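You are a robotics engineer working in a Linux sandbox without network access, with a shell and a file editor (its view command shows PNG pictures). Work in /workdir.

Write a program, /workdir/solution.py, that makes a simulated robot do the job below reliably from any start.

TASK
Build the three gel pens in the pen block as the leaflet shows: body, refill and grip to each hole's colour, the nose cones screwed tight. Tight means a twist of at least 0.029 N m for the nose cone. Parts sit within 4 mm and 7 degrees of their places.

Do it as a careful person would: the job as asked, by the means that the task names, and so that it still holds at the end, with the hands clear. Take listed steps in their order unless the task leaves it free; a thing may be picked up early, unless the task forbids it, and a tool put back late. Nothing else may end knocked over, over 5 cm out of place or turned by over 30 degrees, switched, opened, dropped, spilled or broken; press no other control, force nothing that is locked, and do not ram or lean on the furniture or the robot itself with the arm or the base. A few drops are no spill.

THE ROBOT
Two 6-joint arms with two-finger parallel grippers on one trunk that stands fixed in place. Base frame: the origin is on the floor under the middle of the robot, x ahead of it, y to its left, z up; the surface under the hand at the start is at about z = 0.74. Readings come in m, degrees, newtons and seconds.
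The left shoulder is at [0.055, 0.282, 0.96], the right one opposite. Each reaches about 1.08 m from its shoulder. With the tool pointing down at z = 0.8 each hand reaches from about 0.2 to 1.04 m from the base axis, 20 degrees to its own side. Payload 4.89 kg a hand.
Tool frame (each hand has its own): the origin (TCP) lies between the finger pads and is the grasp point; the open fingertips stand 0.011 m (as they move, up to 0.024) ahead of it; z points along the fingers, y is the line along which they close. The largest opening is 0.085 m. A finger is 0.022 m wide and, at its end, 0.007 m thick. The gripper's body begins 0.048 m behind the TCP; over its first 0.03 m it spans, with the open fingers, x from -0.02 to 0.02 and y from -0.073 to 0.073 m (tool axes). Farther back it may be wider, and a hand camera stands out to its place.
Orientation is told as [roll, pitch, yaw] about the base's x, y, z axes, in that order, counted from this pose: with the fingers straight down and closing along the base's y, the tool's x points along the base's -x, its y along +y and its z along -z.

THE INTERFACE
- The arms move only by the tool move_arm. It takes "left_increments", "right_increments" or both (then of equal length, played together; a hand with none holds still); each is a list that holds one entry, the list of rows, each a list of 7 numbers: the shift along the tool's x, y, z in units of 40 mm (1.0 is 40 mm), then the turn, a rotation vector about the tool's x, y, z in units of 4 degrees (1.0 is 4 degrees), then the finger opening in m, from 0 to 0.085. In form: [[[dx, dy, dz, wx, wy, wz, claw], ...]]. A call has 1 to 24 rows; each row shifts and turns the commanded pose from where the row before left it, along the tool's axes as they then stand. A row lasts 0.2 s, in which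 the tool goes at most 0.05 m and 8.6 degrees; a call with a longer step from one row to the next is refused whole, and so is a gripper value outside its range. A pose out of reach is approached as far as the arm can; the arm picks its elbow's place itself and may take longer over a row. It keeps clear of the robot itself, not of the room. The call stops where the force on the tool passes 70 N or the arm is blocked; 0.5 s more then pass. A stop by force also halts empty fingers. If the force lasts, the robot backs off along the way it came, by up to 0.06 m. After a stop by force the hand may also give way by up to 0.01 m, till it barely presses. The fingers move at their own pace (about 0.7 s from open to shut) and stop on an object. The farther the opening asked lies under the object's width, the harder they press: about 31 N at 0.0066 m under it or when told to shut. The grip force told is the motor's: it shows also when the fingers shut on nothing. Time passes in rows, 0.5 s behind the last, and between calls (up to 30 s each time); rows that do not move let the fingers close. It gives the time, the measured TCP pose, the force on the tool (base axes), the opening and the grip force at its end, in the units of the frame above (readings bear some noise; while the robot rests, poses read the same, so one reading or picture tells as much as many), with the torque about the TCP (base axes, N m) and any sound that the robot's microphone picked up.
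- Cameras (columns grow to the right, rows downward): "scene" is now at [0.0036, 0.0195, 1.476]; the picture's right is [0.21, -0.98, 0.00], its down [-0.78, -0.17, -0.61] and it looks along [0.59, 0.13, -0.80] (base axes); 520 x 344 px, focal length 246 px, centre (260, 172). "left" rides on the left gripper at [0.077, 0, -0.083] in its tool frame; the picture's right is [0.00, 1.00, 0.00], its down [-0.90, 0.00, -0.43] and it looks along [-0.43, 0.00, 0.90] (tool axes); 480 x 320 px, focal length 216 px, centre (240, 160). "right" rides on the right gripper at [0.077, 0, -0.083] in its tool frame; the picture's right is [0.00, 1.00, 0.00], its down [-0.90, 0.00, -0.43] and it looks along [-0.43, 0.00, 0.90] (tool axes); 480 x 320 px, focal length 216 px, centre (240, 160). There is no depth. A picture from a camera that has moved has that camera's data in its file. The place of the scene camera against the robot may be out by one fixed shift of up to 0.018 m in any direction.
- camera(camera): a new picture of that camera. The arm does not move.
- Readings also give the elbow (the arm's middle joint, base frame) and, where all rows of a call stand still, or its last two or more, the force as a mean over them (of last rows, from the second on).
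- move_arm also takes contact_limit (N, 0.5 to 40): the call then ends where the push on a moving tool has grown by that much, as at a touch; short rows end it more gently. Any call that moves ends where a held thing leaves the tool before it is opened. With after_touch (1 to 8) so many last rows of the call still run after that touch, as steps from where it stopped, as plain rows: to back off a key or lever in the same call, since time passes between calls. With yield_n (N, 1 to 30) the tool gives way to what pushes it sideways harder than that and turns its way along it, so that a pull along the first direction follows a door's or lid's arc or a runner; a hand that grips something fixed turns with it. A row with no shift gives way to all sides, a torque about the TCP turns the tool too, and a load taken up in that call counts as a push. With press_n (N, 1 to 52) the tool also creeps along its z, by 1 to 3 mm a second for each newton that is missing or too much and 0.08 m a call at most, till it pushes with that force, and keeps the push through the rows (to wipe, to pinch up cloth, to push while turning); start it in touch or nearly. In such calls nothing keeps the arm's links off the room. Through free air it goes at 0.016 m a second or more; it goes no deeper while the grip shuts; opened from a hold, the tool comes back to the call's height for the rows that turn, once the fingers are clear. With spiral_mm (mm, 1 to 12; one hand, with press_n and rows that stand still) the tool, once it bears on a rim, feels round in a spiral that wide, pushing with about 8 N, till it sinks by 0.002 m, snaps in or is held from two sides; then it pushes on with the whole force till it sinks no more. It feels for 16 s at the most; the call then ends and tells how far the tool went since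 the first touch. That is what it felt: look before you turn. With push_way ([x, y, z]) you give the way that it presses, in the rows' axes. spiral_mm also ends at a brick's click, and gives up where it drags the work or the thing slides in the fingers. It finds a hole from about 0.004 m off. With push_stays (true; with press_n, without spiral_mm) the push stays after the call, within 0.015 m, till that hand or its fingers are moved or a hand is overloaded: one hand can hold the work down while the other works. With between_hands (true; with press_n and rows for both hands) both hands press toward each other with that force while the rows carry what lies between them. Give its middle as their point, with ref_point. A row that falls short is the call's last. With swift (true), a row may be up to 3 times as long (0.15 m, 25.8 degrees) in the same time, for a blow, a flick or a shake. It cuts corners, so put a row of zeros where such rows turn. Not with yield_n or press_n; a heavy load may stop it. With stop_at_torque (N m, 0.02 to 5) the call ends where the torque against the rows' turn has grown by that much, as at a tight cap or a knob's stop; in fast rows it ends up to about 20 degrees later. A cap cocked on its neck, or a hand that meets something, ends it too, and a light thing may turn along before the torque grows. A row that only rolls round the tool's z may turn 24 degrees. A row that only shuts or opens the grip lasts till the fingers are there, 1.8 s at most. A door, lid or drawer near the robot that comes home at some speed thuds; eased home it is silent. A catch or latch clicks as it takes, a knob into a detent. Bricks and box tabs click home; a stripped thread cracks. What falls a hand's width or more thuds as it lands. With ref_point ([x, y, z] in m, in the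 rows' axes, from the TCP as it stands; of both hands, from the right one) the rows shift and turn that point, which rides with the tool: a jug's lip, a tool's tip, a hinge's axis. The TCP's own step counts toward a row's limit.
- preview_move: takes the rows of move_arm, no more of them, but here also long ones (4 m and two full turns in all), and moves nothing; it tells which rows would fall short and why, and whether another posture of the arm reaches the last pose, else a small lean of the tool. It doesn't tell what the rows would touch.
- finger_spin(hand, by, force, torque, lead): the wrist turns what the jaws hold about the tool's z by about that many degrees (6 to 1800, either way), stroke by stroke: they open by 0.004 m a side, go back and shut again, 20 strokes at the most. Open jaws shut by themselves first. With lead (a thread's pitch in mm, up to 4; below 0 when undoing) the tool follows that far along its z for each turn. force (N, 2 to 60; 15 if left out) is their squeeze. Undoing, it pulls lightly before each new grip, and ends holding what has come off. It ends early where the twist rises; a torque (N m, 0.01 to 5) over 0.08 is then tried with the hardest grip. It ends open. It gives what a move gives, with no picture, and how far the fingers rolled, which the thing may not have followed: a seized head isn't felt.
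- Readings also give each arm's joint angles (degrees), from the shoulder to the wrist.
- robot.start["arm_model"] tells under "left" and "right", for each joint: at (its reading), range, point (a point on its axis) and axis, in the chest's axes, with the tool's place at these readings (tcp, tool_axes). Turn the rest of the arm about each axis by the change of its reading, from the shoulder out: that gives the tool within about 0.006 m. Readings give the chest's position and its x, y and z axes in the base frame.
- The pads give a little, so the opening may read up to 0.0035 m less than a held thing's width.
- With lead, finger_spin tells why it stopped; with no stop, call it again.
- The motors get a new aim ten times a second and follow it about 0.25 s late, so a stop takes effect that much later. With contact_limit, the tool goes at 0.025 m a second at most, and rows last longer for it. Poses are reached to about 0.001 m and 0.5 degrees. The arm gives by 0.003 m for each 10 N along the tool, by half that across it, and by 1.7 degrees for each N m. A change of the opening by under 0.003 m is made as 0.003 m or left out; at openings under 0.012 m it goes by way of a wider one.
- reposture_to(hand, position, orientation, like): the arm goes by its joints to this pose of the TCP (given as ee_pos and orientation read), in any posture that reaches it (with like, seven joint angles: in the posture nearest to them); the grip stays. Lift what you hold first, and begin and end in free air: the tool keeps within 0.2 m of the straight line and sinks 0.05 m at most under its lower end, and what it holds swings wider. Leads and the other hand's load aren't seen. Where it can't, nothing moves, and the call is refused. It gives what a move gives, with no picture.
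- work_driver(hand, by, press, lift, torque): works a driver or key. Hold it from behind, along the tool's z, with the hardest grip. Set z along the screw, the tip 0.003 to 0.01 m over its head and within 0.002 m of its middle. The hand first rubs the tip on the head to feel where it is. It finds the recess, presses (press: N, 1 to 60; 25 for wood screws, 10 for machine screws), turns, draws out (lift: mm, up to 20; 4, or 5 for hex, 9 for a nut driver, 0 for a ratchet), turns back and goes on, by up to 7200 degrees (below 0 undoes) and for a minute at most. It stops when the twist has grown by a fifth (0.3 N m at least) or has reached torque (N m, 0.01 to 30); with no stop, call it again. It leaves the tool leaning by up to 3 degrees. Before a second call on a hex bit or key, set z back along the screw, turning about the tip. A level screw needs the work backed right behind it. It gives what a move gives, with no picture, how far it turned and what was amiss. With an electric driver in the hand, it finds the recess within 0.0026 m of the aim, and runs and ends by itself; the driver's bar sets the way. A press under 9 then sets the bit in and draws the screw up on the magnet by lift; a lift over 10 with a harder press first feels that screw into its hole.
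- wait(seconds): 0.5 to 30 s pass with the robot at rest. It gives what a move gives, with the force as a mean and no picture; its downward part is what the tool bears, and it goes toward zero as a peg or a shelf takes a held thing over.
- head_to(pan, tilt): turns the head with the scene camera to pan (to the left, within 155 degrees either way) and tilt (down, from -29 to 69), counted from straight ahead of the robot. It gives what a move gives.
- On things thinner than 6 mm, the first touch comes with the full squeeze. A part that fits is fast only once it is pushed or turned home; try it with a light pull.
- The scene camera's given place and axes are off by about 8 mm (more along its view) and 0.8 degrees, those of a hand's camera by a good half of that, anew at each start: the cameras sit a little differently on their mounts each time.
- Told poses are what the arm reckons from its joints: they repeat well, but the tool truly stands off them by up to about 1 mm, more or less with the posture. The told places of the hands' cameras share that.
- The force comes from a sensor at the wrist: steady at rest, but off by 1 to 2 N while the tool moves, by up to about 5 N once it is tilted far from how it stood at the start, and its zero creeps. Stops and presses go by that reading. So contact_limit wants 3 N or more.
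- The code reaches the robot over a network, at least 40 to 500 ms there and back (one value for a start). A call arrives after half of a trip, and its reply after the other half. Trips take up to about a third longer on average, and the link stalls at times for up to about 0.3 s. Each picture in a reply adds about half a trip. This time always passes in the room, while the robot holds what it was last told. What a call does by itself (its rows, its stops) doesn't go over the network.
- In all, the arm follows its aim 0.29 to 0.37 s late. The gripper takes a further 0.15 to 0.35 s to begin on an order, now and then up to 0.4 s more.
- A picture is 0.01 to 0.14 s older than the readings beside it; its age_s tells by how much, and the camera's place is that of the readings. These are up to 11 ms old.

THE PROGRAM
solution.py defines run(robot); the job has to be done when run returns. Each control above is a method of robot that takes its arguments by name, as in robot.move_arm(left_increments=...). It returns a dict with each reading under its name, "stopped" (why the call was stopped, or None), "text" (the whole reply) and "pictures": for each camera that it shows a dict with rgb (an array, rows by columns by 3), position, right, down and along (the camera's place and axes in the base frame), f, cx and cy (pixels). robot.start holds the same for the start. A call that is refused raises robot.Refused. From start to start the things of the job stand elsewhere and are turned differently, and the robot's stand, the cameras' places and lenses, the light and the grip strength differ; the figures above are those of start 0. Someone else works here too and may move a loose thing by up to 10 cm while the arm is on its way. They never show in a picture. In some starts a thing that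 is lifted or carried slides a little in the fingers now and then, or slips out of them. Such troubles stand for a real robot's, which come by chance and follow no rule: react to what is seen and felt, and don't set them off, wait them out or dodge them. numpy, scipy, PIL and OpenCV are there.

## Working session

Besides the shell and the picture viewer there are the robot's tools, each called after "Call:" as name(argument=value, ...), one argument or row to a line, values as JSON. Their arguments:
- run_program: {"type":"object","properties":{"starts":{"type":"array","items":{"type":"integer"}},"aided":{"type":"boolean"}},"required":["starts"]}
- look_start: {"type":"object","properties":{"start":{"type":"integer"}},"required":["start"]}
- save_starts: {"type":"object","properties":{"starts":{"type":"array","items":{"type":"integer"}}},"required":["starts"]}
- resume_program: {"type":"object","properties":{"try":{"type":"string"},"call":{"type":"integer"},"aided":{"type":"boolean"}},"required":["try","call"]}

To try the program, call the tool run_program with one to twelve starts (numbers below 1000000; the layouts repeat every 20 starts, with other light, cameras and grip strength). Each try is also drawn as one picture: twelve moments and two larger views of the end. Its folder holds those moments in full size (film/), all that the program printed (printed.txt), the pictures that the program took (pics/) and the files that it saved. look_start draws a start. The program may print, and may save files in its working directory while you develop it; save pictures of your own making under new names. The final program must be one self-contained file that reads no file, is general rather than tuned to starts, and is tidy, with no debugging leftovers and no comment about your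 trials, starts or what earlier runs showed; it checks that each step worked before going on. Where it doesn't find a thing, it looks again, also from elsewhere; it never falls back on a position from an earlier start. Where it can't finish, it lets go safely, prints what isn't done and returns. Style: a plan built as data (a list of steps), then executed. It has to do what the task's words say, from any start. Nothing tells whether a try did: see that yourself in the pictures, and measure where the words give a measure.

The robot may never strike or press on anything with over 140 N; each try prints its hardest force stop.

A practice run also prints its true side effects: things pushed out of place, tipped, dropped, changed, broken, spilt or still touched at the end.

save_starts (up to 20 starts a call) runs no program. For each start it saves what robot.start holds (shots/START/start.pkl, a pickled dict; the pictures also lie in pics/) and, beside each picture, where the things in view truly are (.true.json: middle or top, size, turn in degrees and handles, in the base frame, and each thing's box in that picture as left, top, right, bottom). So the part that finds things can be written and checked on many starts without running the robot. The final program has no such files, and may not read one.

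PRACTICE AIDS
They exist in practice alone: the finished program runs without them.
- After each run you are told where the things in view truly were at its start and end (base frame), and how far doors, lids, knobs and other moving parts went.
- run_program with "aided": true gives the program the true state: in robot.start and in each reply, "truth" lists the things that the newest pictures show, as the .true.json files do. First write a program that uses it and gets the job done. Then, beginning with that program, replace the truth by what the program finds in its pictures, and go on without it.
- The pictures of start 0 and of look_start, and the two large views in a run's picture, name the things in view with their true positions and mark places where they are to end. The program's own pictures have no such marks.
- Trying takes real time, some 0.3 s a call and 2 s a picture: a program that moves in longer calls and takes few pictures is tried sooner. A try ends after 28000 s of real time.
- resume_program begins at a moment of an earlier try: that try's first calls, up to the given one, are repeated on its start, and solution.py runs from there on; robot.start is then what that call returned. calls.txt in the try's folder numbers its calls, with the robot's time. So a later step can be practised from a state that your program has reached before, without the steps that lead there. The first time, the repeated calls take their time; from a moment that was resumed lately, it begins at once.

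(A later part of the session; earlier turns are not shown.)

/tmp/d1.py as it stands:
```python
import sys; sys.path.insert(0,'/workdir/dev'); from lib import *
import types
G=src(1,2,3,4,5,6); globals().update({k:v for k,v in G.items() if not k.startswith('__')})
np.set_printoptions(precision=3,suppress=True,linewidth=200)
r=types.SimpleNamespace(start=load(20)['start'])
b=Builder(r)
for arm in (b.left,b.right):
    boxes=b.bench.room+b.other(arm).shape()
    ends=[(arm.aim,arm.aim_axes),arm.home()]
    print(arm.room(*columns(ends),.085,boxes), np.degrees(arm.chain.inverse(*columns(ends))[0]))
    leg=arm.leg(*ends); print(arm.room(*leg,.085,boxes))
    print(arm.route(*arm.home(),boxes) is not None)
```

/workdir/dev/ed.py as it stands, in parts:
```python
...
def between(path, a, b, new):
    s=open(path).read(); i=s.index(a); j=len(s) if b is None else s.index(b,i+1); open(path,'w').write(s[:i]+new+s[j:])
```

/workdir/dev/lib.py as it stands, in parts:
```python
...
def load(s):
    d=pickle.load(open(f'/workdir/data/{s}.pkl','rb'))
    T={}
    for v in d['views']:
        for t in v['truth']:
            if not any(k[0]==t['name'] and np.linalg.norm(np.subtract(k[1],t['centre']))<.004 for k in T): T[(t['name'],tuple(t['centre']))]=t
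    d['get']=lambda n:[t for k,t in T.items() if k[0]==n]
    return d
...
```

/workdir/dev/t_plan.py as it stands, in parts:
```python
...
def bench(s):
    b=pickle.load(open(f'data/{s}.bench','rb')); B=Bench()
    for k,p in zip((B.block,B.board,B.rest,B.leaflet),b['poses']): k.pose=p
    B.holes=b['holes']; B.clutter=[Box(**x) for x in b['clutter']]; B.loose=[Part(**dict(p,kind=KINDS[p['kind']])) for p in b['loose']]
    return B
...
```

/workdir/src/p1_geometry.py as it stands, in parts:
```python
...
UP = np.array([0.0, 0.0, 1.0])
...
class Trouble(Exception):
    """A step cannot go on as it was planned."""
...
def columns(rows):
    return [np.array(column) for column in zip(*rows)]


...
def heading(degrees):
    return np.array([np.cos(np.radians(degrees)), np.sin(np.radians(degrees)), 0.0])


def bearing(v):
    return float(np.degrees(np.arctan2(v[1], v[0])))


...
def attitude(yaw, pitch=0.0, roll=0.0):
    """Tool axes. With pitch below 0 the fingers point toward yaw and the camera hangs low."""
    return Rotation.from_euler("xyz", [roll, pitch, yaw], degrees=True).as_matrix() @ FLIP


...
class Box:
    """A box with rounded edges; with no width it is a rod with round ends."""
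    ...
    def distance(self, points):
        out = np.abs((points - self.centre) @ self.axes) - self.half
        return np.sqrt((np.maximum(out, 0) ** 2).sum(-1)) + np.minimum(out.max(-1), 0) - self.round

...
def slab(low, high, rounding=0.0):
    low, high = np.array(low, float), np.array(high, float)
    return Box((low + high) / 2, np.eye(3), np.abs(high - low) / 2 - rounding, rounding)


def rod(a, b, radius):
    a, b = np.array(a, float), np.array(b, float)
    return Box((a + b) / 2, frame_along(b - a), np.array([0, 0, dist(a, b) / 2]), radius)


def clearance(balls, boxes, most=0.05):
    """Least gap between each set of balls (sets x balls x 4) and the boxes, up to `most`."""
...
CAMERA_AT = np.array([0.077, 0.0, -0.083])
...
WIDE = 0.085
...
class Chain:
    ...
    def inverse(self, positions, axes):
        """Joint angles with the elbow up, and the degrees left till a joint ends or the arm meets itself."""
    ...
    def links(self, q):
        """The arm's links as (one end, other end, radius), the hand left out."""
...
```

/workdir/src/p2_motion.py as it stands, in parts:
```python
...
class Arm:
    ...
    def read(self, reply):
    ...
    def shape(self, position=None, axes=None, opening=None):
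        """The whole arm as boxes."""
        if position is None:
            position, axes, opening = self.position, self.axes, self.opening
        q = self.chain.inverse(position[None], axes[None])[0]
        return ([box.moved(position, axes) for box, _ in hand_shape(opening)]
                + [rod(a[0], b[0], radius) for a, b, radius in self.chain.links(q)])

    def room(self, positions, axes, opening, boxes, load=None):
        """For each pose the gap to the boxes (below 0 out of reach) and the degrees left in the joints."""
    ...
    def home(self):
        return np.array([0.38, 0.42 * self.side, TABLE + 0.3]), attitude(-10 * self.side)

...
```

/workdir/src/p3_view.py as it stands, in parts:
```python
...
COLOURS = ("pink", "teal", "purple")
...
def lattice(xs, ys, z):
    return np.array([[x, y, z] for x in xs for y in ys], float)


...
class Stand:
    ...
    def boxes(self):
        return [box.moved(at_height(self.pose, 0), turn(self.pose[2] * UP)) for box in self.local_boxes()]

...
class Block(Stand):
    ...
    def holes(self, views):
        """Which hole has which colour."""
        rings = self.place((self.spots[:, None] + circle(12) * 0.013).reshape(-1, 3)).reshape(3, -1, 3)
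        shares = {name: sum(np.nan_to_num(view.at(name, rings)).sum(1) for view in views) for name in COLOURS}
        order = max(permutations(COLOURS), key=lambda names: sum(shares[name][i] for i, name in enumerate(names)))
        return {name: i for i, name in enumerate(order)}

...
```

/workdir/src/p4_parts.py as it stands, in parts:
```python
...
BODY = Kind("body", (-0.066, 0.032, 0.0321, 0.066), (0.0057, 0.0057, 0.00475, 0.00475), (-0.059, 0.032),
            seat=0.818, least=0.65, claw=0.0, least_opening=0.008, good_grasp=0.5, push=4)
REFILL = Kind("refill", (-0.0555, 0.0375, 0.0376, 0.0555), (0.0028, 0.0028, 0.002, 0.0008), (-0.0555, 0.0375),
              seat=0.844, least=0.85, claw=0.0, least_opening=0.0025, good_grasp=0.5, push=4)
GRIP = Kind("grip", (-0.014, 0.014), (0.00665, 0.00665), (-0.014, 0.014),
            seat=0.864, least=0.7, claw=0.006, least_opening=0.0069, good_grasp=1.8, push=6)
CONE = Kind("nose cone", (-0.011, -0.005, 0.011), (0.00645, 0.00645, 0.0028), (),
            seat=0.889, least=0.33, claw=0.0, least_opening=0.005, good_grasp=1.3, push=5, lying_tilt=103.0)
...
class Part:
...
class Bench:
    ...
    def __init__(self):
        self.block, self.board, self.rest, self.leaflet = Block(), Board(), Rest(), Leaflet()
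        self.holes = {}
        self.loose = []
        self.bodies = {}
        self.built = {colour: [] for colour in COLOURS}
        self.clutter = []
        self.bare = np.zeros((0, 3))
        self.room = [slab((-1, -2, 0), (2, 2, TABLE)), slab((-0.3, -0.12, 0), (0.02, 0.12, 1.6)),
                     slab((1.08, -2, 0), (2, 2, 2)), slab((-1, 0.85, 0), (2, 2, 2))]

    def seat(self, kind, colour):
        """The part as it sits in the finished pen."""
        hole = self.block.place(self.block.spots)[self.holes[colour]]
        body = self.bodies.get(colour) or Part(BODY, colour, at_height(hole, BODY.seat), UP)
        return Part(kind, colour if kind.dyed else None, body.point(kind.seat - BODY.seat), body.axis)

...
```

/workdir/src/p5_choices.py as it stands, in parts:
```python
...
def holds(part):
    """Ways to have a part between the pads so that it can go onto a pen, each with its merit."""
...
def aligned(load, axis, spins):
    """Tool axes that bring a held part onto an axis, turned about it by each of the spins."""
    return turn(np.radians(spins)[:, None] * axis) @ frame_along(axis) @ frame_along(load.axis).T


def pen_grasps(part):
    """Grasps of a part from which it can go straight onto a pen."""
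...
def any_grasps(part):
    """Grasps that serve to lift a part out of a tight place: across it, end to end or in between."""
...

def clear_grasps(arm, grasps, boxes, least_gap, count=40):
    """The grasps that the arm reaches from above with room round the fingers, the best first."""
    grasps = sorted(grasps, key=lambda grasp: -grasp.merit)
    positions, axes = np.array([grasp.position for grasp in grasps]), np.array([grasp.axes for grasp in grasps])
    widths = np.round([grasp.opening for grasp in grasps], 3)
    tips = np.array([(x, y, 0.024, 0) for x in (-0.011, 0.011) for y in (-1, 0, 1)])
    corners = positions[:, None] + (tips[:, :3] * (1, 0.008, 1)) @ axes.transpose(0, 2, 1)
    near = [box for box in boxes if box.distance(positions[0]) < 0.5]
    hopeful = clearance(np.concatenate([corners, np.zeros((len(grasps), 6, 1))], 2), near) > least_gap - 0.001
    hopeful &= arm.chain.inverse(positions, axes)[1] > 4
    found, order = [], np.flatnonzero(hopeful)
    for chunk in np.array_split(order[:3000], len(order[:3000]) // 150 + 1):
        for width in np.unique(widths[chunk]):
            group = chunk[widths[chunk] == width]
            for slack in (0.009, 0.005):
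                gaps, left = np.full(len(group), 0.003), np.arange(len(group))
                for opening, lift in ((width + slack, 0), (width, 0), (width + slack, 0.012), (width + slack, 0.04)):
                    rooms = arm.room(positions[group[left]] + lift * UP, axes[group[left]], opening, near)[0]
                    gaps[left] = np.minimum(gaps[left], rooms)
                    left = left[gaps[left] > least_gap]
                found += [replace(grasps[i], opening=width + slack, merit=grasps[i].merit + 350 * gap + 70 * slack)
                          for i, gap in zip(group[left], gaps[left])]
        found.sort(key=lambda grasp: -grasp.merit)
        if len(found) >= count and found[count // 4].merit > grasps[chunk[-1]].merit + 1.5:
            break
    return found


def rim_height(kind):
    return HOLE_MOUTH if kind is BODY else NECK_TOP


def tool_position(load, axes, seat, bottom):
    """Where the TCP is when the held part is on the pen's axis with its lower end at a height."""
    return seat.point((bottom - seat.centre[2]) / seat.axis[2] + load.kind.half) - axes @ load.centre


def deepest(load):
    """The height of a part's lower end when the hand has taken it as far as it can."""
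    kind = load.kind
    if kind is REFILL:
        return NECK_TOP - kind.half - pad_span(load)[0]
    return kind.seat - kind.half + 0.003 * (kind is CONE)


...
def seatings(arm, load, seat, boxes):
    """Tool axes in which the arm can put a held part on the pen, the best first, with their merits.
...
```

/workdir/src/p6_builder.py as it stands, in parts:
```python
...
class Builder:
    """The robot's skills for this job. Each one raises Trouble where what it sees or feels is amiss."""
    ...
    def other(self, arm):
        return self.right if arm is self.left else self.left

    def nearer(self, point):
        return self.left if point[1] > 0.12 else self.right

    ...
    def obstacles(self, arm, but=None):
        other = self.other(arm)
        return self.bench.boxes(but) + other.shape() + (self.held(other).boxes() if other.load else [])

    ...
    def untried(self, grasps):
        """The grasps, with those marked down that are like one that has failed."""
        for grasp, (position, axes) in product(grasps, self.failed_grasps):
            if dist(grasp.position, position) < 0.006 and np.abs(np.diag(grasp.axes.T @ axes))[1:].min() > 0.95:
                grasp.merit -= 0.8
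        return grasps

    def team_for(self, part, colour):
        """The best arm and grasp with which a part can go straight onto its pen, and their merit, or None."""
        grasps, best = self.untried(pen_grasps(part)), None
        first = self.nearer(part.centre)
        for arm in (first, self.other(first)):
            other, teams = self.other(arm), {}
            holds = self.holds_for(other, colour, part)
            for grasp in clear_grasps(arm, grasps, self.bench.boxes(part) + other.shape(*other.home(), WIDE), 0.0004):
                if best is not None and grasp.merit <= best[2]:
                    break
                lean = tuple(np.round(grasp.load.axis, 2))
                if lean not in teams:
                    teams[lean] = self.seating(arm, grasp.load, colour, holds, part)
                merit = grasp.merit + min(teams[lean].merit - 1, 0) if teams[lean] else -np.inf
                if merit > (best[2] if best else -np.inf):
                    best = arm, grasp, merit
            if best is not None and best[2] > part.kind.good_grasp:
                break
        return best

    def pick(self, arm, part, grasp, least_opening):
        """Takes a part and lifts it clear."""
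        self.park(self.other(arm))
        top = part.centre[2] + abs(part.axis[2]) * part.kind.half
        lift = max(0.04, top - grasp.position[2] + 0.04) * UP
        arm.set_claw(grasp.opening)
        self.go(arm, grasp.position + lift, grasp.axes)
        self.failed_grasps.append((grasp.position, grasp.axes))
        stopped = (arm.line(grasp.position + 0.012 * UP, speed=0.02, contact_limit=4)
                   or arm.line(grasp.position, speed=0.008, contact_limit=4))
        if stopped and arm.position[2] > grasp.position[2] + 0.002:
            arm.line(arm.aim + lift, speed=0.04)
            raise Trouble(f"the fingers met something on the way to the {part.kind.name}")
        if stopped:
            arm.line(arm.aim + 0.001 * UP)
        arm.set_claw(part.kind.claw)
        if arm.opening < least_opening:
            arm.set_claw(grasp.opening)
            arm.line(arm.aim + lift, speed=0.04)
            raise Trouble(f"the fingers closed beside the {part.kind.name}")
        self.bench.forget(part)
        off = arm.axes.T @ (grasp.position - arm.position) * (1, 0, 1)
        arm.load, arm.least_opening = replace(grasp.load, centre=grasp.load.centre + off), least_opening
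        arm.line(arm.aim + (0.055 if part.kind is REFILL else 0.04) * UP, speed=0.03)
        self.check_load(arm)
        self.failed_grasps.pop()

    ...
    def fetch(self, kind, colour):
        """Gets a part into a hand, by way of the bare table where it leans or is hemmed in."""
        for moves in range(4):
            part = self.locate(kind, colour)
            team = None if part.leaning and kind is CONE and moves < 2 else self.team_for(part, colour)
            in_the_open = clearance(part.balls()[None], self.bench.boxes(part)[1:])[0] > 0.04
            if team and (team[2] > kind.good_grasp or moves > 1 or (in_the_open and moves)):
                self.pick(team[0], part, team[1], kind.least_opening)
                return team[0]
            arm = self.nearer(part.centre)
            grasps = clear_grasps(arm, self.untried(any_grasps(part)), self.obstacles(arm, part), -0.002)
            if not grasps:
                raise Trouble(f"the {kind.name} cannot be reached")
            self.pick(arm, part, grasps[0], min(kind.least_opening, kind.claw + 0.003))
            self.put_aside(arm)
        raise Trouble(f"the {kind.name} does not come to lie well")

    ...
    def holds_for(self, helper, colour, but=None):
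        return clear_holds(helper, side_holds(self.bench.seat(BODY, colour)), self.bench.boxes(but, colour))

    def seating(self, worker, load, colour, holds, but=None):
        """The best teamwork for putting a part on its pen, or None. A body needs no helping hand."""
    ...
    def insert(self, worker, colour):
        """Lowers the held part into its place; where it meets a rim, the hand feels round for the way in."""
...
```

```bash
cd /workdir; export OMP_NUM_THREADS=1 OPENBLAS_NUM_THREADS=1; cat >> /tmp/d1.py <<'E'
arm=b.left
for h in ([.38,.42,1.04],[.40,.40,1.04],[.42,.42,1.04],[.40,.38,1.04],[.38,.36,1.04]):
    p,a=np.array(h),attitude(-10)
    print(h,[float(np.round(arm.room(p[None],a[None],.085,[bx])[0][0],3)) for bx in b.bench.room])
q=arm.chain.inverse(*columns([arm.home()]))[0]
for a,c,r_ in arm.chain.links(q): print(a,c,r_)
E
python /tmp/d1.py | tail -11; cat dev/t_self2.py | head -40; grep -n "room = " -A2 src_v1/p4_parts.py
```

```text
[0.38, 0.42, 1.04] [0.05, -0.008, 0.05, 0.05]
[0.4, 0.4, 1.04] [0.05, 0.011, 0.05, 0.05]
[0.42, 0.42, 1.04] [0.05, 0.015, 0.05, 0.05]
[0.4, 0.38, 1.04] [0.05, 0.018, 0.05, 0.05]
[0.38, 0.36, 1.04] [0.05, 0.019, 0.05, 0.05]
[[0.118 0.295 0.96 ]] [[-0.059  0.206  1.336]] 0.068
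[[-0.054  0.195  1.336]] [[-0.117  0.331  1.336]] 0.068
[[-0.117  0.331  1.336]] [[0.236 0.493 1.282]] 0.05
[[0.224 0.521 1.282]] [[0.3   0.355 1.282]] 0.05
[[0.266 0.368 1.282]] [[0.38  0.42  1.282]] 0.048
[[0.38  0.42  1.307]] [[0.38 0.42 1.19]] 0.046
import pickle,re,numpy as np,sys,collections
sys.path.insert(0,'dev'); from lib import *
np.set_printoptions(precision=2,suppress=True,linewidth=200)
G=src(1); o=pickle.load(open('runs/023_start1/prev.pkl','rb'))+pickle.load(open('runs/021_start1/prev.pkl','rb')); st=load(21)['start']
ch={n:G['Chain'](st['arm_model'][n],np.array(st['chest position']),np.array(st['chest axes'])) for n in('left','right')}
def segd(P,a,b):
    t=np.clip(((P-a)*(b-a)).sum(-1)/((b-a)**2).sum(1),0,1); return np.linalg.norm(P-a-t[...,None]*(b-a),axis=-1)
X=[];Y=[];why=collections.Counter()
for nm,p,a,q,sp,t in o:
    m=re.search(r'short: row (\d+)',t); k=int(m.group(1))-1 if m else len(q)
    w=re.search(r'\(row \d+: ([^;]*);',t); why[w and w.group(1)]+=1
    J=ch[nm].forward(q)[2]; L=ch[nm].links(q); sg=1 if nm=='left' else -1
    F=np.column_stack([np.degrees(q),J[:,3]*(1,sg,1),J[:,4]*(1,sg,1),J[:,5]*(1,sg,1),np.linalg.norm(J[:,5]-ch[nm].base,axis=1),np.linalg.norm(J[:,4]-ch[nm].base,axis=1),segd(p,*L[0][:2]),np.full(len(q),sg)])
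    X+=list(F[:k]); Y+=[0]*k
    if m and 'body' in w.group(1): X.append(F[k]); Y.append(1)
X=np.array(X);Y=np.array(Y); print(why); pickle.dump((X,Y),open('/tmp/self.pkl','wb'))
import matplotlib; matplotlib.use('Agg'); import matplotlib.pyplot as plt
f,A=plt.subplots(2,3,figsize=(15,9))
for ax,(i,j,t) in zip(A.flat,[(3,2,'q4 vs elbow'),(3,4,'q4 vs q5'),(9,10,'j4 xy'),(12,13,'wrist xy'),(15,16,'wrist dist vs j4 dist'),(6,7,'j3 xy')]):
    ax.plot(X[Y==0,i],X[Y==0,j],'.',ms=1,c='gray'); ax.plot(X[(Y==1)&(X[:,-1]>0),i],X[(Y==1)&(X[:,-1]>0),j],'r.',ms=5); ax.plot(X[(Y==1)&(X[:,-1]<0),i],X[(Y==1)&(X[:,-1]<0),j],'b.',ms=5); ax.set_title(t); ax.grid()
plt.tight_layout(); plt.savefig('view/a.png',dpi=85)
236:        self.room = [slab((-1, -2, 0), (2, 2, TABLE)), slab((1.08, -2, 0), (2, 2, 2)), slab((-1, 0.85, 0), (2, 2, 2))]
237-
238-    def seat(self, kind, colour):
```

View /workdir/start0/pics/000_scene.png

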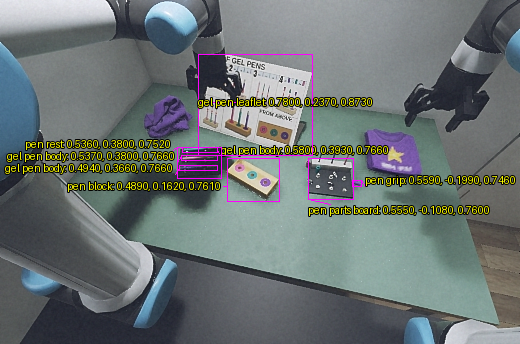

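```bash
cd /workdir; export OMP_NUM_THREADS=1 OPENBLAS_NUM_THREADS=1; python - <<'E'
import sys; sys.path.insert(0,'dev'); from ed import *
sub(P4,"""slab((-0.3, -0.12, 0), (0.02, 0.12, 1.6)),
                     slab((1.08, -2, 0), (2, 2, 2)), slab((-1, 0.85, 0), (2, 2, 2))]""","""slab((-0.3, -0.12, 0), (0.02, 0.12, 1.1)),
                     rod((-0.01, 0, 1.1), (-0.01, 0, 1.5), 0.08), slab((1.08, -2, 0), (2, 2, 2)), slab((-1, 0.85, 0), (2, 2, 2))]""")
E
(timeout 560 python dev/smoke.py 20 22 24 > /tmp/s1.txt 2>&1 &) ; timeout 560 python dev/smoke.py 21 23 25 > /tmp/s2.txt 2>&1; sleep 5; cat /tmp/s1.txt /tmp/s2.txt
```

```text
<string>:16: UserWarning: Gimbal lock detected. Setting third angle to zero since it is not possible to uniquely determine all angles.
20 t 3084 calls 993 pics 262 cpu 246 aside n aside n aside n aside n aside n aside n aside n aside n aside n aside n aside n aside n aside n aside n aside n aside n aside n aside n aside n aside n aside n aside n aside n aside n aside n | !!! mount nose cone teal: the nose cone does not come to lie well / Not done: put a nose cone on the teal pen; screw the teal pen's nose cone tight
21 t 3601 calls 1202 pics 361 cpu 292 aside n aside n aside n aside n aside n aside n aside n aside n aside n aside n aside n aside n aside n aside n aside n aside n aside n aside n aside n aside n aside n aside n aside n aside n aside n aside n aside n aside n aside n aside n aside n aside n aside n aside n aside n aside n aside n aside n aside n aside n aside n aside n aside n aside n | !!! mount nose cone teal: the nose cone does not come to lie well / !!! mount nose cone purple: the nose cone does not come to lie well / Traceback (most recent call last): /   File "src", line 302, in set_claw /   File "src", line 296, in play /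   File "<string>", line 15, in call / _Cut
23 t 1875 calls 568 pics 133 cpu 111 aside n | All three pens are built.
<string>:16: UserWarning: Gimbal lock detected. Setting third angle to zero since it is not possible to uniquely determine all angles.
25 t 2000 calls 605 pics 139 cpu 111 aside n aside n | All three pens are built.
```

```bash
cd /workdir; grep -n "nose cone" /tmp/smoke/20/log.txt | head -40 | cut -c1-200; sed -n '/== mount .*nose cone.*teal/,$p' /tmp/smoke/20/log.txt | head -30 | cut -c1-220; cat /tmp/s1.txt | cut -c1-300
```

```text
95:[339 p0 1004s] == mount ['nose cone', 'pink'] cpu 101
96:[351 p0 1054s]  located  nose cone [ 572.8 -124.   755.2] tilt 103 hd -145 sc 0.62 
101:[372 p0 1117s]  located  nose cone [ 360.  -100.   745.2] tilt 103 hd 175 sc 0.62 
111:[402 p0 1199s]   confirm  nose cone [510.  212.8 889. ] tilt 0 hd 0 sc 1.00 
117:[435 p0 1364s]   confirm  nose cone [510.  212.8 889. ] tilt 0 hd 0 sc 1.00 
118:[435 p0 1364s] == mount ['nose cone', 'teal'] cpu 125
119:[450 p0 1416s]  located  nose cone [ 530.3 -111.1  755.2] tilt 103 hd -94 sc 0.62 
124:[470 p0 1476s]  located  nose cone [ 360.  -100.   745.2] tilt 103 hd -134 sc 0.62 
129:[488 p0 1528s]  located  nose cone [ 360.  -100.   745.2] tilt 103 hd -134 sc 0.62 
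134:[509 p0 1591s]  located  nose cone [ 360.  -100.   745.2] tilt 103 hd -114 sc 0.62 
139:[520 p0 1613s] !!! mount nose cone teal: the nose cone does not come to lie well
140:put a nose cone on the teal pen: the nose cone does not come to lie well
142:[521 p0 1619s] == mount ['nose cone', 'teal'] cpu 149
143:[528 p0 1652s]  located  nose cone [ 360.  -100.   745.2] tilt 103 hd -114 sc 0.62 
148:[548 p0 1709s]  located  nose cone [ 360.  -100.   745.2] tilt 103 hd -114 sc 0.62 
153:[568 p0 1766s]  located  nose cone [ 360.  -100.   745.2] tilt 103 hd -114 sc 0.62 
158:[588 p0 1823s]  located  nose cone [ 360.  -100.   745.2] tilt 103 hd -114 sc 0.62 
163:[599 p0 1846s] !!! mount nose cone teal: the nose cone does not come to lie well
164:put a nose cone on the teal pen: the nose cone does not come to lie well
166:[600 p0 1851s] == mount ['nose cone', 'teal'] cpu 171
167:[607 p0 1884s]  located  nose cone [ 360.  -100.   745.2] tilt 103 hd -114 sc 0.62 
172:[627 p0 1941s]  located  nose cone [ 360.  -100.   745.2] tilt 103 hd -114 sc 0.62 
177:[647 p0 1999s]  located  nose cone [ 360.  -100.   745.2] tilt 103 hd -114 sc 0.62 
182:[667 p0 2056s]  located  nose cone [ 360.  -100.   745.2] tilt 103 hd -114 sc 0.62 
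187:[678 p0 2078s] !!! mount nose cone teal: the nose cone does not come to lie well
188:put a nose cone on the teal pen: the nose cone does not come to lie well
190:[679 p0 2084s] == mount ['nose cone', 'teal'] cpu 192
191:[686 p0 2117s]  located  nose cone [ 360.  -100.   745.2] tilt 103 hd -114 sc 0.62 
196:[706 p0 2174s]  located  nose cone [ 360.  -100.   745.2] tilt 103 hd -114 sc 0.62 
201:[726 p0 2231s]  located  nose cone [ 360.  -100.   745.2] tilt 103 hd -114 sc 0.62 
206:[746 p0 2288s]  located  nose cone [ 360.  -100.   745.2] tilt 103 hd -114 sc 0.62 
211:[757 p0 2311s] !!! mount nose cone teal: the nose cone does not come to lie well
212:put a nose cone on the teal pen: the nose cone does not come to lie well
214:[758 p0 2316s] == mount ['nose cone', 'teal'] cpu 206
215:[765 p0 2349s]  located  nose cone [ 360.  -100.   745.2] tilt 103 hd -114 sc 0.62 
220:[785 p0 2406s]  located  nose cone [ 360.  -100.   745.2] tilt 103 hd -114 sc 0.62 
225:[805 p0 2464s]  located  nose cone [ 360.  -100.   745.2] tilt 103 hd -114 sc 0.62 
230:[825 p0 2521s]  located  nose cone [ 360.  -100.   745.2] tilt 103 hd -114 sc 0.62 
235:[836 p0 2543s] !!! mount nose cone teal: the nose cone does not come to lie well
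236:put a nose cone on the teal pen: the nose cone does not come to lie well
[435 p0 1364s] == mount ['nose cone', 'teal'] cpu 125
[450 p0 1416s]  located  nose cone [ 530.3 -111.1  755.2] tilt 103 hd -94 sc 0.62 
[450 p0 1416s]   team None
[450 p0 1416s]  pick right at [ 530.3 -111.   777.4] merit 2.69 open 33 lean -180 down 0 roll 0 load [-0.  -0.1 22.2]
[456 p0 1431s]   picked op 0.0115 sq 0.0
[456 p0 1431s]  put aside
[470 p0 1476s]  located  nose cone [ 360.  -100.   745.2] tilt 103 hd -134 sc 0.62 
[470 p0 1476s]   team None
[470 p0 1476s]  pick right at [362.7 -97.2 768.6] merit 2.98 open 22 lean 103 down 0 roll 0 load [ 3.9  0.  23.4]
[476 p0 1491s]   picked op 0.0115 sq 0.0
[476 p0 1491s]  put aside
[488 p0 1528s]  located  nose cone [ 360.  -100.   745.2] tilt 103 hd -134 sc 0.62 
[488 p0 1528s]   team None
[488 p0 1528s]  pick right at [362.7 -97.2 768.6] merit 2.98 open 22 lean -103 down 0 roll 0 load [-3.9  0.  23.4]
[495 p0 1547s]   picked op 0.0115 sq 0.0
[495 p0 1547s]  put aside
[509 p0 1591s]  located  nose cone [ 360.  -100.   745.2] tilt 103 hd -114 sc 0.62 
[509 p0 1591s]   team None
[509 p0 1591s]  pick right at [361.6 -96.4 768.6] merit 2.98 open 22 lean -103 down 0 roll 0 load [-3.9  0.  23.4]
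[515 p0 1604s]   picked op 0.0115 sq 0.0
[515 p0 1604s]  put aside
[520 p0 1613s] !!! mount nose cone teal: the nose cone does not come to lie well
put a nose cone on the teal pen: the nose cone does not come to lie well
[520 p0 1613s] == clear_hands [] cpu 148
[521 p0 1619s] == mount ['nose cone', 'teal'] cpu 149
[528 p0 1652s]  located  nose cone [ 360.  -100.   745.2] tilt 103 hd -114 sc 0.62 
[528 p0 1652s]   team None
[528 p0 1652s]  pick right at [361.6 -96.4 768.6] merit 2.98 open 22 lean -103 down 0 roll 0 load [-3.9  0.  23.4]
[534 p0 1665s]   picked op 0.0115 sq 0.0
[534 p0 1665s]  put aside
<string>:16: UserWarning: Gimbal lock detected. Setting third angle to zero since it is not possible to uniquely determine all angles.
20 t 3084 calls 993 pics 262 cpu 246 aside n aside n aside n aside n aside n aside n aside n aside n aside n aside n aside n aside n aside n aside n aside n aside n aside n aside n aside n aside n aside n aside n aside n aside n aside n | !!! mount nose cone teal: the nose cone does not come to lie 
```

```bash
cd /workdir; export OMP_NUM_THREADS=1 OPENBLAS_NUM_THREADS=1; cat > dev/t_team.py <<'E'
import sys; sys.path.insert(0,'/workdir/dev'); from lib import *
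import types
G=src(1,2,3,4,5,6); globals().update({k:v for k,v in G.items() if not k.startswith('__')})
np.set_printoptions(precision=3,suppress=True,linewidth=200)
def setup(s,built=(BODY,REFILL,GRIP)):
    b=pickle.load(open(f'/workdir/data/{s}.bench','rb')); B=Builder(types.SimpleNamespace(start=load(s)['start'])); K=B.bench
    for k,p in zip((K.block,K.board,K.rest,K.leaflet),b['poses']): k.pose=p
    K.holes=b['holes']; K.clutter=[Box(**c) for c in b['clutter']]
    for c in COLOURS: K.built[c]=list(built)
    for a in (B.left,B.right): a.position,a.axes=a.aim,a.aim_axes=a.home()
    return B
if __name__=='__main__':
  for s in map(int,sys.argv[1:]):
    B=setup(s); K=B.bench; print(s,K.block.pose[:2],np.degrees(K.block.pose[2]),K.holes,K.leaflet.pose)
    part=Part(CONE,None,np.array([.36,-.1,.7452]),heading(-114)*np.sin(np.radians(103))+UP*np.cos(np.radians(103)))
    for arm in (B.right,B.left):
        gs=clear_grasps(arm,pen_grasps(part),K.boxes()+B.other(arm).shape(),.0004); leans={}
        for g in gs: leans.setdefault(round(float(np.degrees(np.arctan2(g.load.axis[0],-g.load.axis[2])))),g)
        print(arm.name,{k:round(float(g.merit),2) for k,g in leans.items()})
        for c in COLOURS:
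            hs=B.holds_for(B.other(arm),c)
            o=[]
            for l,g in leans.items():
                se=seatings(arm,g.load,K.seat(CONE,c),K.boxes(None,c)); t=B.seating(arm,g.load,c,hs)
                o.append(f"{l}: {len(se)} {t and round(float(t.merit),2)}")
            print('  ',c,K.holes[c],len(hs),o)
E
python dev/t_team.py 20 21
```

```text
20 [0.489 0.162] 67.65368541126828 {'purple': 0, 'teal': 1, 'pink': 2} [ 0.688  0.253 -0.183]
right {90: 1.85, -90: 1.85}
   pink 2 98 ['90: 0 None', '-90: 0 None']
   teal 1 6 ['90: 0 None', '-90: 0 None']
   purple 0 115 ['90: 1 1.25', '-90: 0 None']
left {}
   pink 2 4 []
   teal 1 4 []
   purple 0 104 []
21 [0.545 0.144] 55.425580030332995 {'purple': 0, 'teal': 1, 'pink': 2} [ 0.676  0.135 -0.05 ]
right {90: 1.85, -90: 1.85}
   pink 2 96 ['90: 0 None', '-90: 0 None']
   teal 1 24 ['90: 0 None', '-90: 0 None']
   purple 0 110 ['90: 0 None', '-90: 0 None']
left {}
   pink 2 1 []
   teal 1 4 []
   purple 0 94 []
```

```bash
cd /workdir; export OMP_NUM_THREADS=1 OPENBLAS_NUM_THREADS=1; cat > /tmp/d2.py <<'E'
exec(open('/workdir/dev/t_team.py').read().split("if __name__")[0])
B=setup(20);K=B.bench; arm=B.right
print(np.degrees(arm.chain.limits).T)
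part=Part(CONE,None,np.array([.36,-.1,.7452]),heading(-114)*np.sin(np.radians(103))+UP*np.cos(np.radians(103)))
gs=clear_grasps(arm,pen_grasps(part),K.boxes()+B.other(arm).shape(),.0004); leans={}
for g in gs: leans.setdefault(round(float(np.degrees(np.arctan2(g.load.axis[0],-g.load.axis[2])))),g)
for l,g in leans.items():
    load=g.load; seat=K.seat(CONE,'teal'); print(l,load.centre)
    axes=aligned(load,seat.axis,np.arange(0,360,15)); P=tool_position(load,axes,seat,deepest(load))
    q,sp=arm.chain.inverse(P,axes); boxes=K.boxes(None,'teal')
    for i in range(24):
        if sp[i]>-15:
            gg=[arm.room(P[i:i+1],axes[i:i+1],.025,[b])[0][0] for b in boxes]; j=int(np.argmin(gg))
            print(round(bearing(axes[i][:,2])),'cam z',round((axes[i]@CAMERA_AT)[2],3),np.degrees(q[i]).round(),round(sp[i]),round(gg[j],4),j,boxes[j].centre)
from collections import Counter
print(Counter((round(float(np.degrees(np.arctan2(l.axis[0],-l.axis[2])))) for l,m in holds(part))))
E
python /tmp/d2.py
```

```text
[[-170.  -95.    2.  -66. -170. -175.]
 [ 170.  112.  164.  273.  170.  175.]]
90 [0.001 0.    0.022]
180 cam z 0.077 [31. 88.  0. -2. 59. -0.] -14 -1.0 0 [0.5  0.   0.37]
-165 cam z 0.077 [35. 88.  0. -2. 70. -0.] -14 -1.0 0 [0.5  0.   0.37]
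-150 cam z 0.077 [39. 88.  0. -2. 81. -0.] -14 -1.0 0 [0.5  0.   0.37]
-135 cam z 0.077 [43. 88.  0. -2. 92. -0.] -14 -1.0 0 [0.5  0.   0.37]
-120 cam z 0.077 [ 47.  88.   0.  -2. 103.  -0.] -14 -1.0 0 [0.5  0.   0.37]
0 cam z 0.077 [ 61.  67.  83. 239. 151. 180.] -6 -1.0 0 [0.5  0.   0.37]
15 cam z 0.077 [ 57.  63.  95. 248. 132. 180.] -5 -1.0 0 [0.5  0.   0.37]
30 cam z 0.077 [ 50.  60. 104. 255. 110. 180.] -5 -1.0 0 [0.5  0.   0.37]
45 cam z 0.077 [ 42.  59. 109. 259.  87. 180.] -5 -1.0 0 [0.5  0.   0.37]
60 cam z 0.077 [ 33.  59. 110. 259.  63. 180.] -5 -1.0 0 [0.5  0.   0.37]
75 cam z 0.077 [ 26.  60. 105. 255.  41. 180.] -5 -1.0 0 [0.5  0.   0.37]
90 cam z 0.077 [ 22.  62.  97. 249.  22. 180.] -5 -1.0 0 [0.5  0.   0.37]
105 cam z 0.077 [ 20.  66.  85. 241.   5. 180.] -15 -1.0 0 [0.5  0.   0.37]
120 cam z 0.077 [20. 52. 75. 36. 10. -0.] -10 -1.0 0 [0.5  0.   0.37]
135 cam z 0.077 [22. 61. 56. 27. 23. -0.] 3 -0.0003 27 [0.754 0.241 0.872]
150 cam z 0.077 [25. 73. 32. 14. 35. -0.] 15 -0.0618 27 [0.754 0.241 0.872]
165 cam z 0.077 [28. 88.  0. -2. 47. -0.] -14 -1.0 0 [0.5  0.   0.37]
-90 [-0.001  0.     0.022]
180 cam z -0.077 [ 31.  88.   0.  -2.  59. 180.] -14 -1.0 0 [0.5  0.   0.37]
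-165 cam z -0.077 [ 35.  88.   0.  -2.  70. 180.] -14 -1.0 0 [0.5  0.   0.37]
-150 cam z -0.077 [ 39.  88.   0.  -2.  81. 180.] -14 -1.0 0 [0.5  0.   0.37]
-135 cam z -0.077 [ 43.  88.   0.  -2.  92. 180.] -14 -1.0 0 [0.5  0.   0.37]
-120 cam z -0.077 [ 47.  88.   0.  -2. 103. 180.] -14 -1.0 0 [0.5  0.   0.37]
-105 cam z -0.077 [ 51.  88.   0.  -2. 114. 180.] -14 -1.0 0 [0.5  0.   0.37]
-90 cam z -0.077 [ 55.  88.   0.  -2. 125. 180.] -14 -1.0 0 [0.5  0.   0.37]
-75 cam z -0.077 [ 58.  88.   0.  -2. 137. 180.] -14 -1.0 0 [0.5  0.   0.37]
-60 cam z -0.077 [ 61.  88.   0.  -2. 149. 180.] -14 -1.0 0 [0.5  0.   0.37]
0 cam z -0.077 [ 61.  67.  83. 239. 151.  -0.] -8 -1.0 0 [0.5  0.   0.37]
15 cam z -0.077 [ 57.  63.  95. 248. 132.  -0.] 13 -0.0368 0 [0.5  0.   0.37]
30 cam z -0.077 [ 50.  60. 104. 255. 110.  -0.] 18 -0.0368 0 [0.5  0.   0.37]
45 cam z -0.077 [ 42.  59. 109. 259.  87.  -0.] 14 -0.0368 0 [0.5  0.   0.37]
60 cam z -0.077 [ 33.  59. 110. 259.  63.  -0.] 14 -0.0368 0 [0.5  0.   0.37]
75 cam z -0.077 [ 26.  60. 105. 255.  41.  -0.] 18 -0.0368 0 [0.5  0.   0.37]
90 cam z -0.077 [ 22.  62.  97. 249.  22.  -0.] 2 -0.0468 6 [ 0.556 -0.11   0.745]
105 cam z -0.077 [ 20.  66.  85. 241.   5.  -0.] -15 -1.0 0 [0.5  0.   0.37]
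120 cam z -0.077 [ 20.  52.  75.  36.  10. 180.] -10 -1.0 0 [0.5  0.   0.37]
135 cam z -0.077 [ 22.  61.  56.  27.  23. 180.] -5 -1.0 0 [0.5  0.   0.37]
150 cam z -0.077 [ 25.  73.  32.  14.  35. 180.] -5 -1.0 0 [0.5  0.   0.37]
165 cam z -0.077 [ 28.  88.   0.  -2.  47. 180.] -14 -1.0 0 [0.5  0.   0.37]
Counter({-30: 14, 30: 14, -45: 13, 45: 13, -60: 12, 60: 12, -90: 10, 90: 10, -75: 9, 0: 9, 75: 9, -15: 8, 15: 8})
```

```bash
cd /workdir; grep -n -i "cone" dev/e1[0-6].py dev/e[5-9].py | cut -c1-230 | head -40; sed -n 96,108p /tmp/smoke/20/log.txt | cut -c1-200; grep -h -A3 "located  nose" /tmp/smoke/2[35]/log.txt | cut -c1-170 | grep -v picked
```

```text
dev/e10.py:41:    Rr.go([.526,-.037,.95],down(38)); R=down(38,45); gop(Rr,c+.1*up,g,R); gop(Rr,c+.02*up,g,R,step=.01); gop(Rr,c,g,R,step=.003,contact_limit=4); Rr.grip(0.0); T(Rr,'nose cone')
dev/e10.py:42:    gop(Rr,c+.18*up,g,R,step=.02); T(Rr,'nose cone')
dev/e10.py:43:    top=np.array([hx,hy,.884+.004]); gop(Rr,[.46,0,.95],g,down(60,-10)); R=down(60,-58); gop(Rr,top+.035*up,g,R); gop(Rr,top+.025*up,g,R); T(Rr,'nose cone'); T(L,'nose cone',top)
dev/e10.py:45:    scan('nose cone',.888,.007,offs,g,R)
dev/e10.py:47:    T(Rr,'nose cone'); T(L,'nose cone',top)
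dev/e10.py:48:    Rr.grip(.028); Rr.go(Rr.p-Rr.R[:,2]*.04,step=.01); T(Rr,'nose cone'); T(L,'nose cone',top)
dev/e12.py:33:    Rr.go([.526,-.037,.95],down(38)); R=down(38,45); gop(Rr,c+.1*up,g,R); gop(Rr,c+.02*up,g,R,step=.01); gop(Rr,c,g,R,step=.003,contact_limit=4); Rr.grip(0.0); T(Rr,'nose cone')
dev/e12.py:34:    gop(Rr,c+.18*up,g,R,step=.02); T(Rr,'nose cone')
dev/e12.py:35:    top=np.array([hx,hy,.884+.004]); gop(Rr,[.5,-.02,.95],g,down(70,-10)); R=down(95,-58); gop(Rr,top+.035*up+[0,-.06,0],g,R);  gop(Rr,top+.035*up,g,R); gop(Rr,top+.025*up,g,R); T(Rr,'nose cone')
dev/e12.py:36:    spiral('nose cone',.889,0,2,g,R,press=4)
dev/e12.py:37:    spiral('nose cone',.889,2,0,g,R,press=4)
dev/e12.py:38:    spiral('nose cone',.889,-1,-1,g,R,press=4,back=False)
dev/e12.py:39:    Rr.grip(.028); Rr.go(Rr.p-Rr.R[:,2]*.04,step=.01); t=T(Rr,'nose cone')
dev/e12.py:41:    Rr.go(Rr.p+.06*up); Rr.go([x,y,.97],down(95)); Rr.go([x,y,.97],down(0)); Rr.go([x,y,z-.011+.0245+.0005],step=.006,contact_limit=5); T(Rr,'nose cone')
dev/e13.py:11:        for n in ('nose cone','gel pen body'):
dev/e14.py:9:        for n in ('nose cone','gel pen body'):
dev/e5.py:19:    gop(Rr,c+.18*up,g,R,step=.02); o=robot.camera(camera='right'); near(o,'nose cone',Rr.p)
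dev/e5.py:20:    P=np.array([.42,-.2,.751]); gop(Rr,P+.18*up,g,down(0,0)); R=down(0,-32); gop(Rr,P+.03*up,g,R); o=robot.camera(camera='right'); near(o,'nose cone',Rr.p)
dev/e5.py:21:    gop(Rr,P-.005*up,g,R,step=.002,contact_limit=3); o=robot.camera(camera='right'); near(o,'nose cone',Rr.p)
dev/e5.py:22:    Rr.grip(.028); Rr.go(Rr.p+.04*up); o=robot.camera(camera='right'); near(o,'nose cone',Rr.p)
dev/e6.py:9:    def own(n='nose cone'):
dev/e7.py:32:    cones=[t for t in T if t['name']=='nose cone' and t['tilt']==103]
dev/e7.py:33:    c=max(cones,key=lambda t:np.linalg.norm(np.array(t['centre'][:2])-fc[:2]+[.03,0])-10*(t['centre'][0]>fc[0]-.05))
dev/e7.py:36:    cycle(Rr,'nose cone',c,lambda t:wrap(t['yaw']+90),0,.0205,4)
dev/e8.py:29:    # cone
dev/e8.py:32:    Rr.go([.526,-.037,.95],down(38)); R=down(38,45); gop(Rr,c+.1*up,g,R); gop(Rr,c+.02*up,g,R,step=.01); gop(Rr,c,g,R,step=.003,contact_limit=4); Rr.grip(0.0); T(Rr,'nose cone')
dev/e8.py:33:    gop(Rr,c+.18*up,g,R,step=.02); T(Rr,'nose cone')
dev/e8.py:34:    top=np.array([hx,hy,.884+.004]); gop(Rr,[.46,0,.95],g,down(60,-10)); R=down(60,-58); gop(Rr,top+.025*up,g,R); gop(Rr,top+.018*up,g,R); T(Rr,'nose cone'); T(L,'nose cone',top)
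dev/e8.py:38:    T(Rr,'nose cone'); T(L,'nose cone',top)
dev/e8.py:39:    Rr.grip(.028); Rr.go(Rr.p-Rr.R[:,2]*.04,step=.01); T(Rr,'nose cone'); T(L,'nose cone',top)
dev/e9.py:9:        for n in ('nose cone','gel pen body'):
dev/e9.py:11:        say('  truth',[(t['centre'],t['yaw'],t['tilt']) for t in r.values()],'tcp',Rr.p,Rr.o['right_orientation'],'w',Rr.w,Rr.o['right_ft_force'],Rr.o['right_moment']); return r['nose cone']
[351 p0 1054s]  located  nose cone [ 572.8 -124.   755.2] tilt 103 hd -145 sc 0.62 
[351 p0 1054s]   team None
[351 p0 1054s]  pick right at [ 572.2 -123.1  779.6] merit 1.11 open 31 lean 90 down 15 roll 0 load [ 5.8 -1.  23.8]
[358 p0 1071s]   picked op 0.0115 sq 0.0
[358 p0 1071s]  put aside
[372 p0 1117s]  located  nose cone [ 360.  -100.   745.2] tilt 103 hd 175 sc 0.62 
[372 p0 1117s]   team ('right', 1.47)
[372 p0 1117s]  pick right at [357.7 -99.8 768.5] merit 1.47 open 22 lean -60 down 43 roll -0 load [-14.2   0.   18.6]
[379 p0 1138s]   picked op 0.0115 sq 0.0
[385 p0 1161s]   pen n3 pink body [510.  212.8 818. ] tilt 0 hd 0 sc 1.00 
[385 p0 1161s]   held moved [0. 0. 0.] turned 0.0 sc 1.00  | assumed 
[391 p0 1176s]   hold left of 63 best 2.00 toward -100 pitch 66 op 0.0115 F [0. 0. 0.]
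[391 p0 1176s]   insert right at [526.5 196.4 922. ] seat [510.  212.8 878. ] deepest 881.0
[337 p0 994s]  located  nose cone [587.8  68.9 745.2] tilt 103 hd -55 sc 0.65 
[337 p0 994s]   team ('right', 1.47)
[337 p0 994s]  pick right at [589.1  67.1 768.5] merit 1.47 open 22 lean -60 down 43 roll 0 load [-14.2   0.   18.6]
--
[410 p0 1274s]  located  nose cone [608.7 -71.8 755.2] tilt 103 hd -124 sc 0.67 
[410 p0 1274s]   team None
[410 p0 1274s]  pick right at [607.7 -77.  776.3] merit 1.77 open 27 lean 103 down 0 roll 0 load [-5.2  0.8 21.1]
--
[430 p0 1334s]  located  nose cone [ 420.  -120.   745.2] tilt 103 hd -144 sc 0.67 
[430 p0 1334s]   team ('right', 1.47)
[430 p0 1334s]  pick right at [ 418.2 -121.4  768.5] merit 1.47 open 22 lean -60 down 43 roll 0 load [-14.2   0.   18.6]
--
[501 p0 1618s]  located  nose cone [514.3 -15.8 745.2] tilt 103 hd 13 sc 0.57 
[501 p0 1618s]   team ('right', 1.47)
[501 p0 1618s]  pick right at [516.5 -15.3 768.5] merit 1.47 open 22 lean -60 down 43 roll 0 load [-14.2   0.   18.6]
--
[349 p0 1032s]  located  nose cone [ 638.6 -207.7  745.2] tilt 103 hd 108 sc 0.54 
[349 p0 1032s]  pick left at [ 637.3 -203.6  767.3] merit 1.85 open 22 lean 90 down 13 roll -0 load [ 0.8  0.  22.5]
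[366 p0 1087s]   pen n3 pink body [571.7 127.1 818. ] tilt 0 hd 0 sc 1.00 
--
[424 p0 1327s]  located  nose cone [ 597.7 -176.7  751.9] tilt 53 hd 118 sc 0.57 L 
[424 p0 1327s]  pick right at [ 597.7 -176.6  771.3] merit 1.95 open 22 lean 23 down 30 roll -0 load [ 9.6  0.  16.8]
[431 p0 1346s]  put aside
[445 p0 1394s]  located  nose cone [420.  -80.  745.2] tilt 103 hd -82 sc 0.57 
[445 p0 1394s]   team ('right', 1.73)
[445 p0 1394s]  pick right at [420.9 -86.2 765.6] merit 1.73 open 22 lean -45 down 58 roll -0 load [-14.    0.   16.2]
--
[521 p0 1690s]  located  nose cone [598.5 -77.1 755.2] tilt 103 hd -123 sc 0.58 
[521 p0 1690s]   team None
[521 p0 1690s]  pick right at [602.8 -70.5 776.6] merit 2.37 open 22 lean -103 down 0 roll 0 load [-7.9 -0.  21.4]
--
[540 p0 1753s]  located  nose cone [420.  -60.  745.2] tilt 103 hd -103 sc 0.58 
[540 p0 1753s]   team ('right', 1.73)
[540 p0 1753s]  pick right at [418.6 -66.1 765.6] merit 1.73 open 22 lean -45 down 58 roll -0 load [-14.    0.   16.2]
```

```bash
cd /workdir; cat > /tmp/d3.py <<'E'
import sys; sys.path.insert(0,'/workdir/dev'); from lib import *
for s in range(20,40):
    d=load(s); o=[]
    for n in ('nose cone','pen grip'):
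        o.append(n[0]+': '+' '.join(f"z{t['centre'][2]*1000:.0f}/t{t['tilt']:.0f}" for t in d['get'](n)))
    print(s,' | '.join(o))
E
python /tmp/d3.py
```

```text
20 n: z755/t103 z755/t103 z755/t103 | p: z754/t0 z764/t0 z746/t90
21 n: z755/t103 z755/t103 z755/t103 | p: z754/t0 z764/t0 z764/t0
22 n: z745/t103 z755/t103 z745/t103 | p: z754/t0 z764/t0 z764/t0
23 n: z745/t103 z755/t103 z745/t103 | p: z762/t62 z764/t0 z754/t0
24 n: z755/t103 z745/t103 z745/t103 | p: z764/t0 z754/t0 z754/t0
25 n: z755/t103 z745/t103 z749/t74 | p: z764/t0 z754/t0 z764/t0
26 n: z750/t137 z750/t65 z745/t103 | p: z764/t0 z754/t0 z746/t90
27 n: z755/t103 z745/t103 z750/t136 | p: z746/t90 z746/t90 z764/t0
28 n: z745/t104 z745/t103 z745/t103 | p: z754/t0 z764/t0 z754/t0
29 n: z755/t103 z745/t103 z745/t103 | p: z746/t90 z764/t0 z754/t0
30 n: z755/t103 z745/t103 z756/t104 | p: z764/t0 z764/t0 z754/t0
31 n: z755/t103 z745/t103 z755/t103 | p: z746/t90 z764/t0 z756/t90
32 n: z751/t62 z745/t103 z745/t103 | p: z764/t0 z764/t0 z746/t90
33 n: z745/t103 z755/t103 z745/t103 | p: z756/t90 z764/t0 z764/t0
34 n: z755/t103 z755/t103 z745/t103 | p: z754/t0 z746/t90 z754/t0
35 n: z745/t103 z755/t103 z755/t103 | p: z746/t90 z761/t72 z764/t0
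36 n: z755/t103 z755/t103 z745/t103 | p: z746/t90 z754/t0 z764/t0
37 n: z745/t103 z745/t103 z745/t103 | p: z764/t0 z754/t0 z746/t90
38 n: z745/t103 z745/t103 z745/t103 | p: z764/t0 z764/t0 z754/t0
39 n: z745/t103 z755/t103 z751/t63 | p: z754/t0 z746/t90 z754/t0
```

```bash
cd /workdir; export OMP_NUM_THREADS=1 OPENBLAS_NUM_THREADS=1; python - <<'E'
import sys; sys.path.insert(0,'dev'); from ed import *
between(P6,"    def team_for(self","    def pick(self",'''    def team_for(self, part, colour):
        """The best arm and grasp with which a part can go straight onto its pen, and their merit, or None."""
        by_lean, best = {}, None
        for grasp in sorted(self.untried(pen_grasps(part)), key=lambda grasp: -grasp.merit):
            by_lean.setdefault(tuple(np.round(grasp.load.axis, 2)), []).append(grasp)
        first = self.nearer(part.centre)
        for arm in (first, self.other(first)):
            other = self.other(arm)
            holds = self.holds_for(other, colour, part)
            boxes = self.bench.boxes(part) + other.shape(*other.home(), WIDE)
            for grasps in by_lean.values():
                grasp = best_grasp(arm, grasps, boxes, 0.0004, best[2] if best else -np.inf)
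                team = grasp and self.seating(arm, grasp.load, colour, holds, part)
                if team and (best is None or grasp.merit + min(team.merit - 1, 0) > best[2]):
                    best = arm, grasp, grasp.merit + min(team.merit - 1, 0)
            if best is not None and best[2] > part.kind.good_grasp:
                break
        return best

''')
sub(P6,'''            grasps = clear_grasps(arm, self.untried(any_grasps(part)), self.obstacles(arm, part), -0.002)
            if not grasps:
                raise Trouble(f"the {kind.name} cannot be reached")
            self.pick(arm, part, grasps[0], min''','''            grasp = best_grasp(arm, self.untried(any_grasps(part)), self.obstacles(arm, part), -0.002)
            if grasp is None:
                raise Trouble(f"the {kind.name} cannot be reached")
            self.pick(arm, part, grasp, min''')
between(P5,"def clear_grasps(","def rim_height(",'''def best_grasp(arm, grasps, boxes, least_gap, least_merit=-np.inf):
    """The best grasp that the arm reaches from above with room round the fingers, or None."""
    grasps = sorted(grasps, key=lambda grasp: -grasp.merit)
    positions, axes, widths = columns((grasp.position, grasp.axes, round(grasp.opening, 3)) for grasp in grasps)
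    tips = positions[:, None] + lattice((-0.011, 0.011), (-0.008, 0, 0.008), 0.024) @ axes.transpose(0, 2, 1)
    near = [box for box in boxes if box.distance(positions[0]) < 0.5]
    hopeful = clearance(np.concatenate([tips, np.zeros((len(grasps), 6, 1))], 2), near) > least_gap - 0.001
    order = np.flatnonzero(hopeful & (arm.chain.inverse(positions, axes)[1] > 4))[:3000]
    best = None
    for chunk in np.array_split(order, len(order) // 100 + 1):
        if not len(chunk) or grasps[chunk[0]].merit + 1.6 < least_merit:
            break
        for width, slack in product(np.unique(widths[chunk]), (0.009, 0.005)):
            left = chunk[widths[chunk] == width]
            gaps = np.full(len(left), 0.003)
            for opening, lift in ((width + slack, 0), (width, 0), (width + slack, 0.012), (width + slack, 0.04)):
                gaps = np.minimum(gaps, arm.room(positions[left] + lift * UP, axes[left], opening, near)[0])
                left, gaps = left[gaps > least_gap], gaps[gaps > least_gap]
            for i, gap in zip(left, gaps):
                if grasps[i].merit + 350 * gap + 70 * slack > least_merit:
                    least_merit = grasps[i].merit + 350 * gap + 70 * slack
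                    best = replace(grasps[i], opening=width + slack, merit=least_merit)
    return best


''')
E
cat > dev/smokeall.sh <<'E'
#!/bin/bash
cd /workdir; export OMP_NUM_THREADS=1 OPENBLAS_NUM_THREADS=1
printf '%s\n' "$@" | xargs -P2 -n1 python -W ignore dev/smoke.py 2>&1 | sed -E 's/(aside n ){5,}/aside n ×many /' | cut -c1-330
E
chmod +x dev/smokeall.sh; sed -i 's/^globals().update({k:v for k,v in G.items() if not k.startswith(.__.)})$/&; G["_CAP"]=2900/' dev/smoke.py; timeout 570 dev/smokeall.sh 20 21 22 24 26 27
```

```text
21 t 2901 calls 956 pics 282 cpu 184 aside n ×many | !!! mount nose cone teal: the nose cone does not come to lie well / !!! mount nose cone purple: the nose cone does not come to lie well / Traceback (most recent call last): /   File "src", line 315, in follow /   File "src", line 296, in play /   File "<string>", line 15, in c
20 t 2925 calls 952 pics 260 cpu 224 aside n ×many | !!! mount nose cone teal: the nose cone does not come to lie well / Traceback (most recent call last): /   File "src", line 1834, in attempt /   File "src", line 1759, in screw /   File "<string>", line 15, in call / _Cut
24 t 1909 calls 581 pics 139 cpu 95 aside n aside n | All three pens are built.
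22 t 2902 calls 950 pics 267 cpu 191 aside n ×many | !!! mount nose cone teal: the nose cone does not come to lie well / !!! mount nose cone purple: the nose cone does not come to lie well / Traceback (most recent call last): /   File "src", line 315, in follow /   File "src", line 296, in play /   File "<string>", line 15, in c
27 t 1810 calls 568 pics 135 cpu 133 aside n aside n | !!! screw purple: there is no clear way for the right arm / Not done: screw the purple pen's nose cone tight
26 t 2900 calls 950 pics 262 cpu 216 aside g aside n ×many | !!! mount nose cone teal: the nose cone does not come to lie well / Traceback (most recent call last): /   File "src", line 315, in follow /   File "src", line 296, in play /   File "<string>", line 15, in call / _Cut
```

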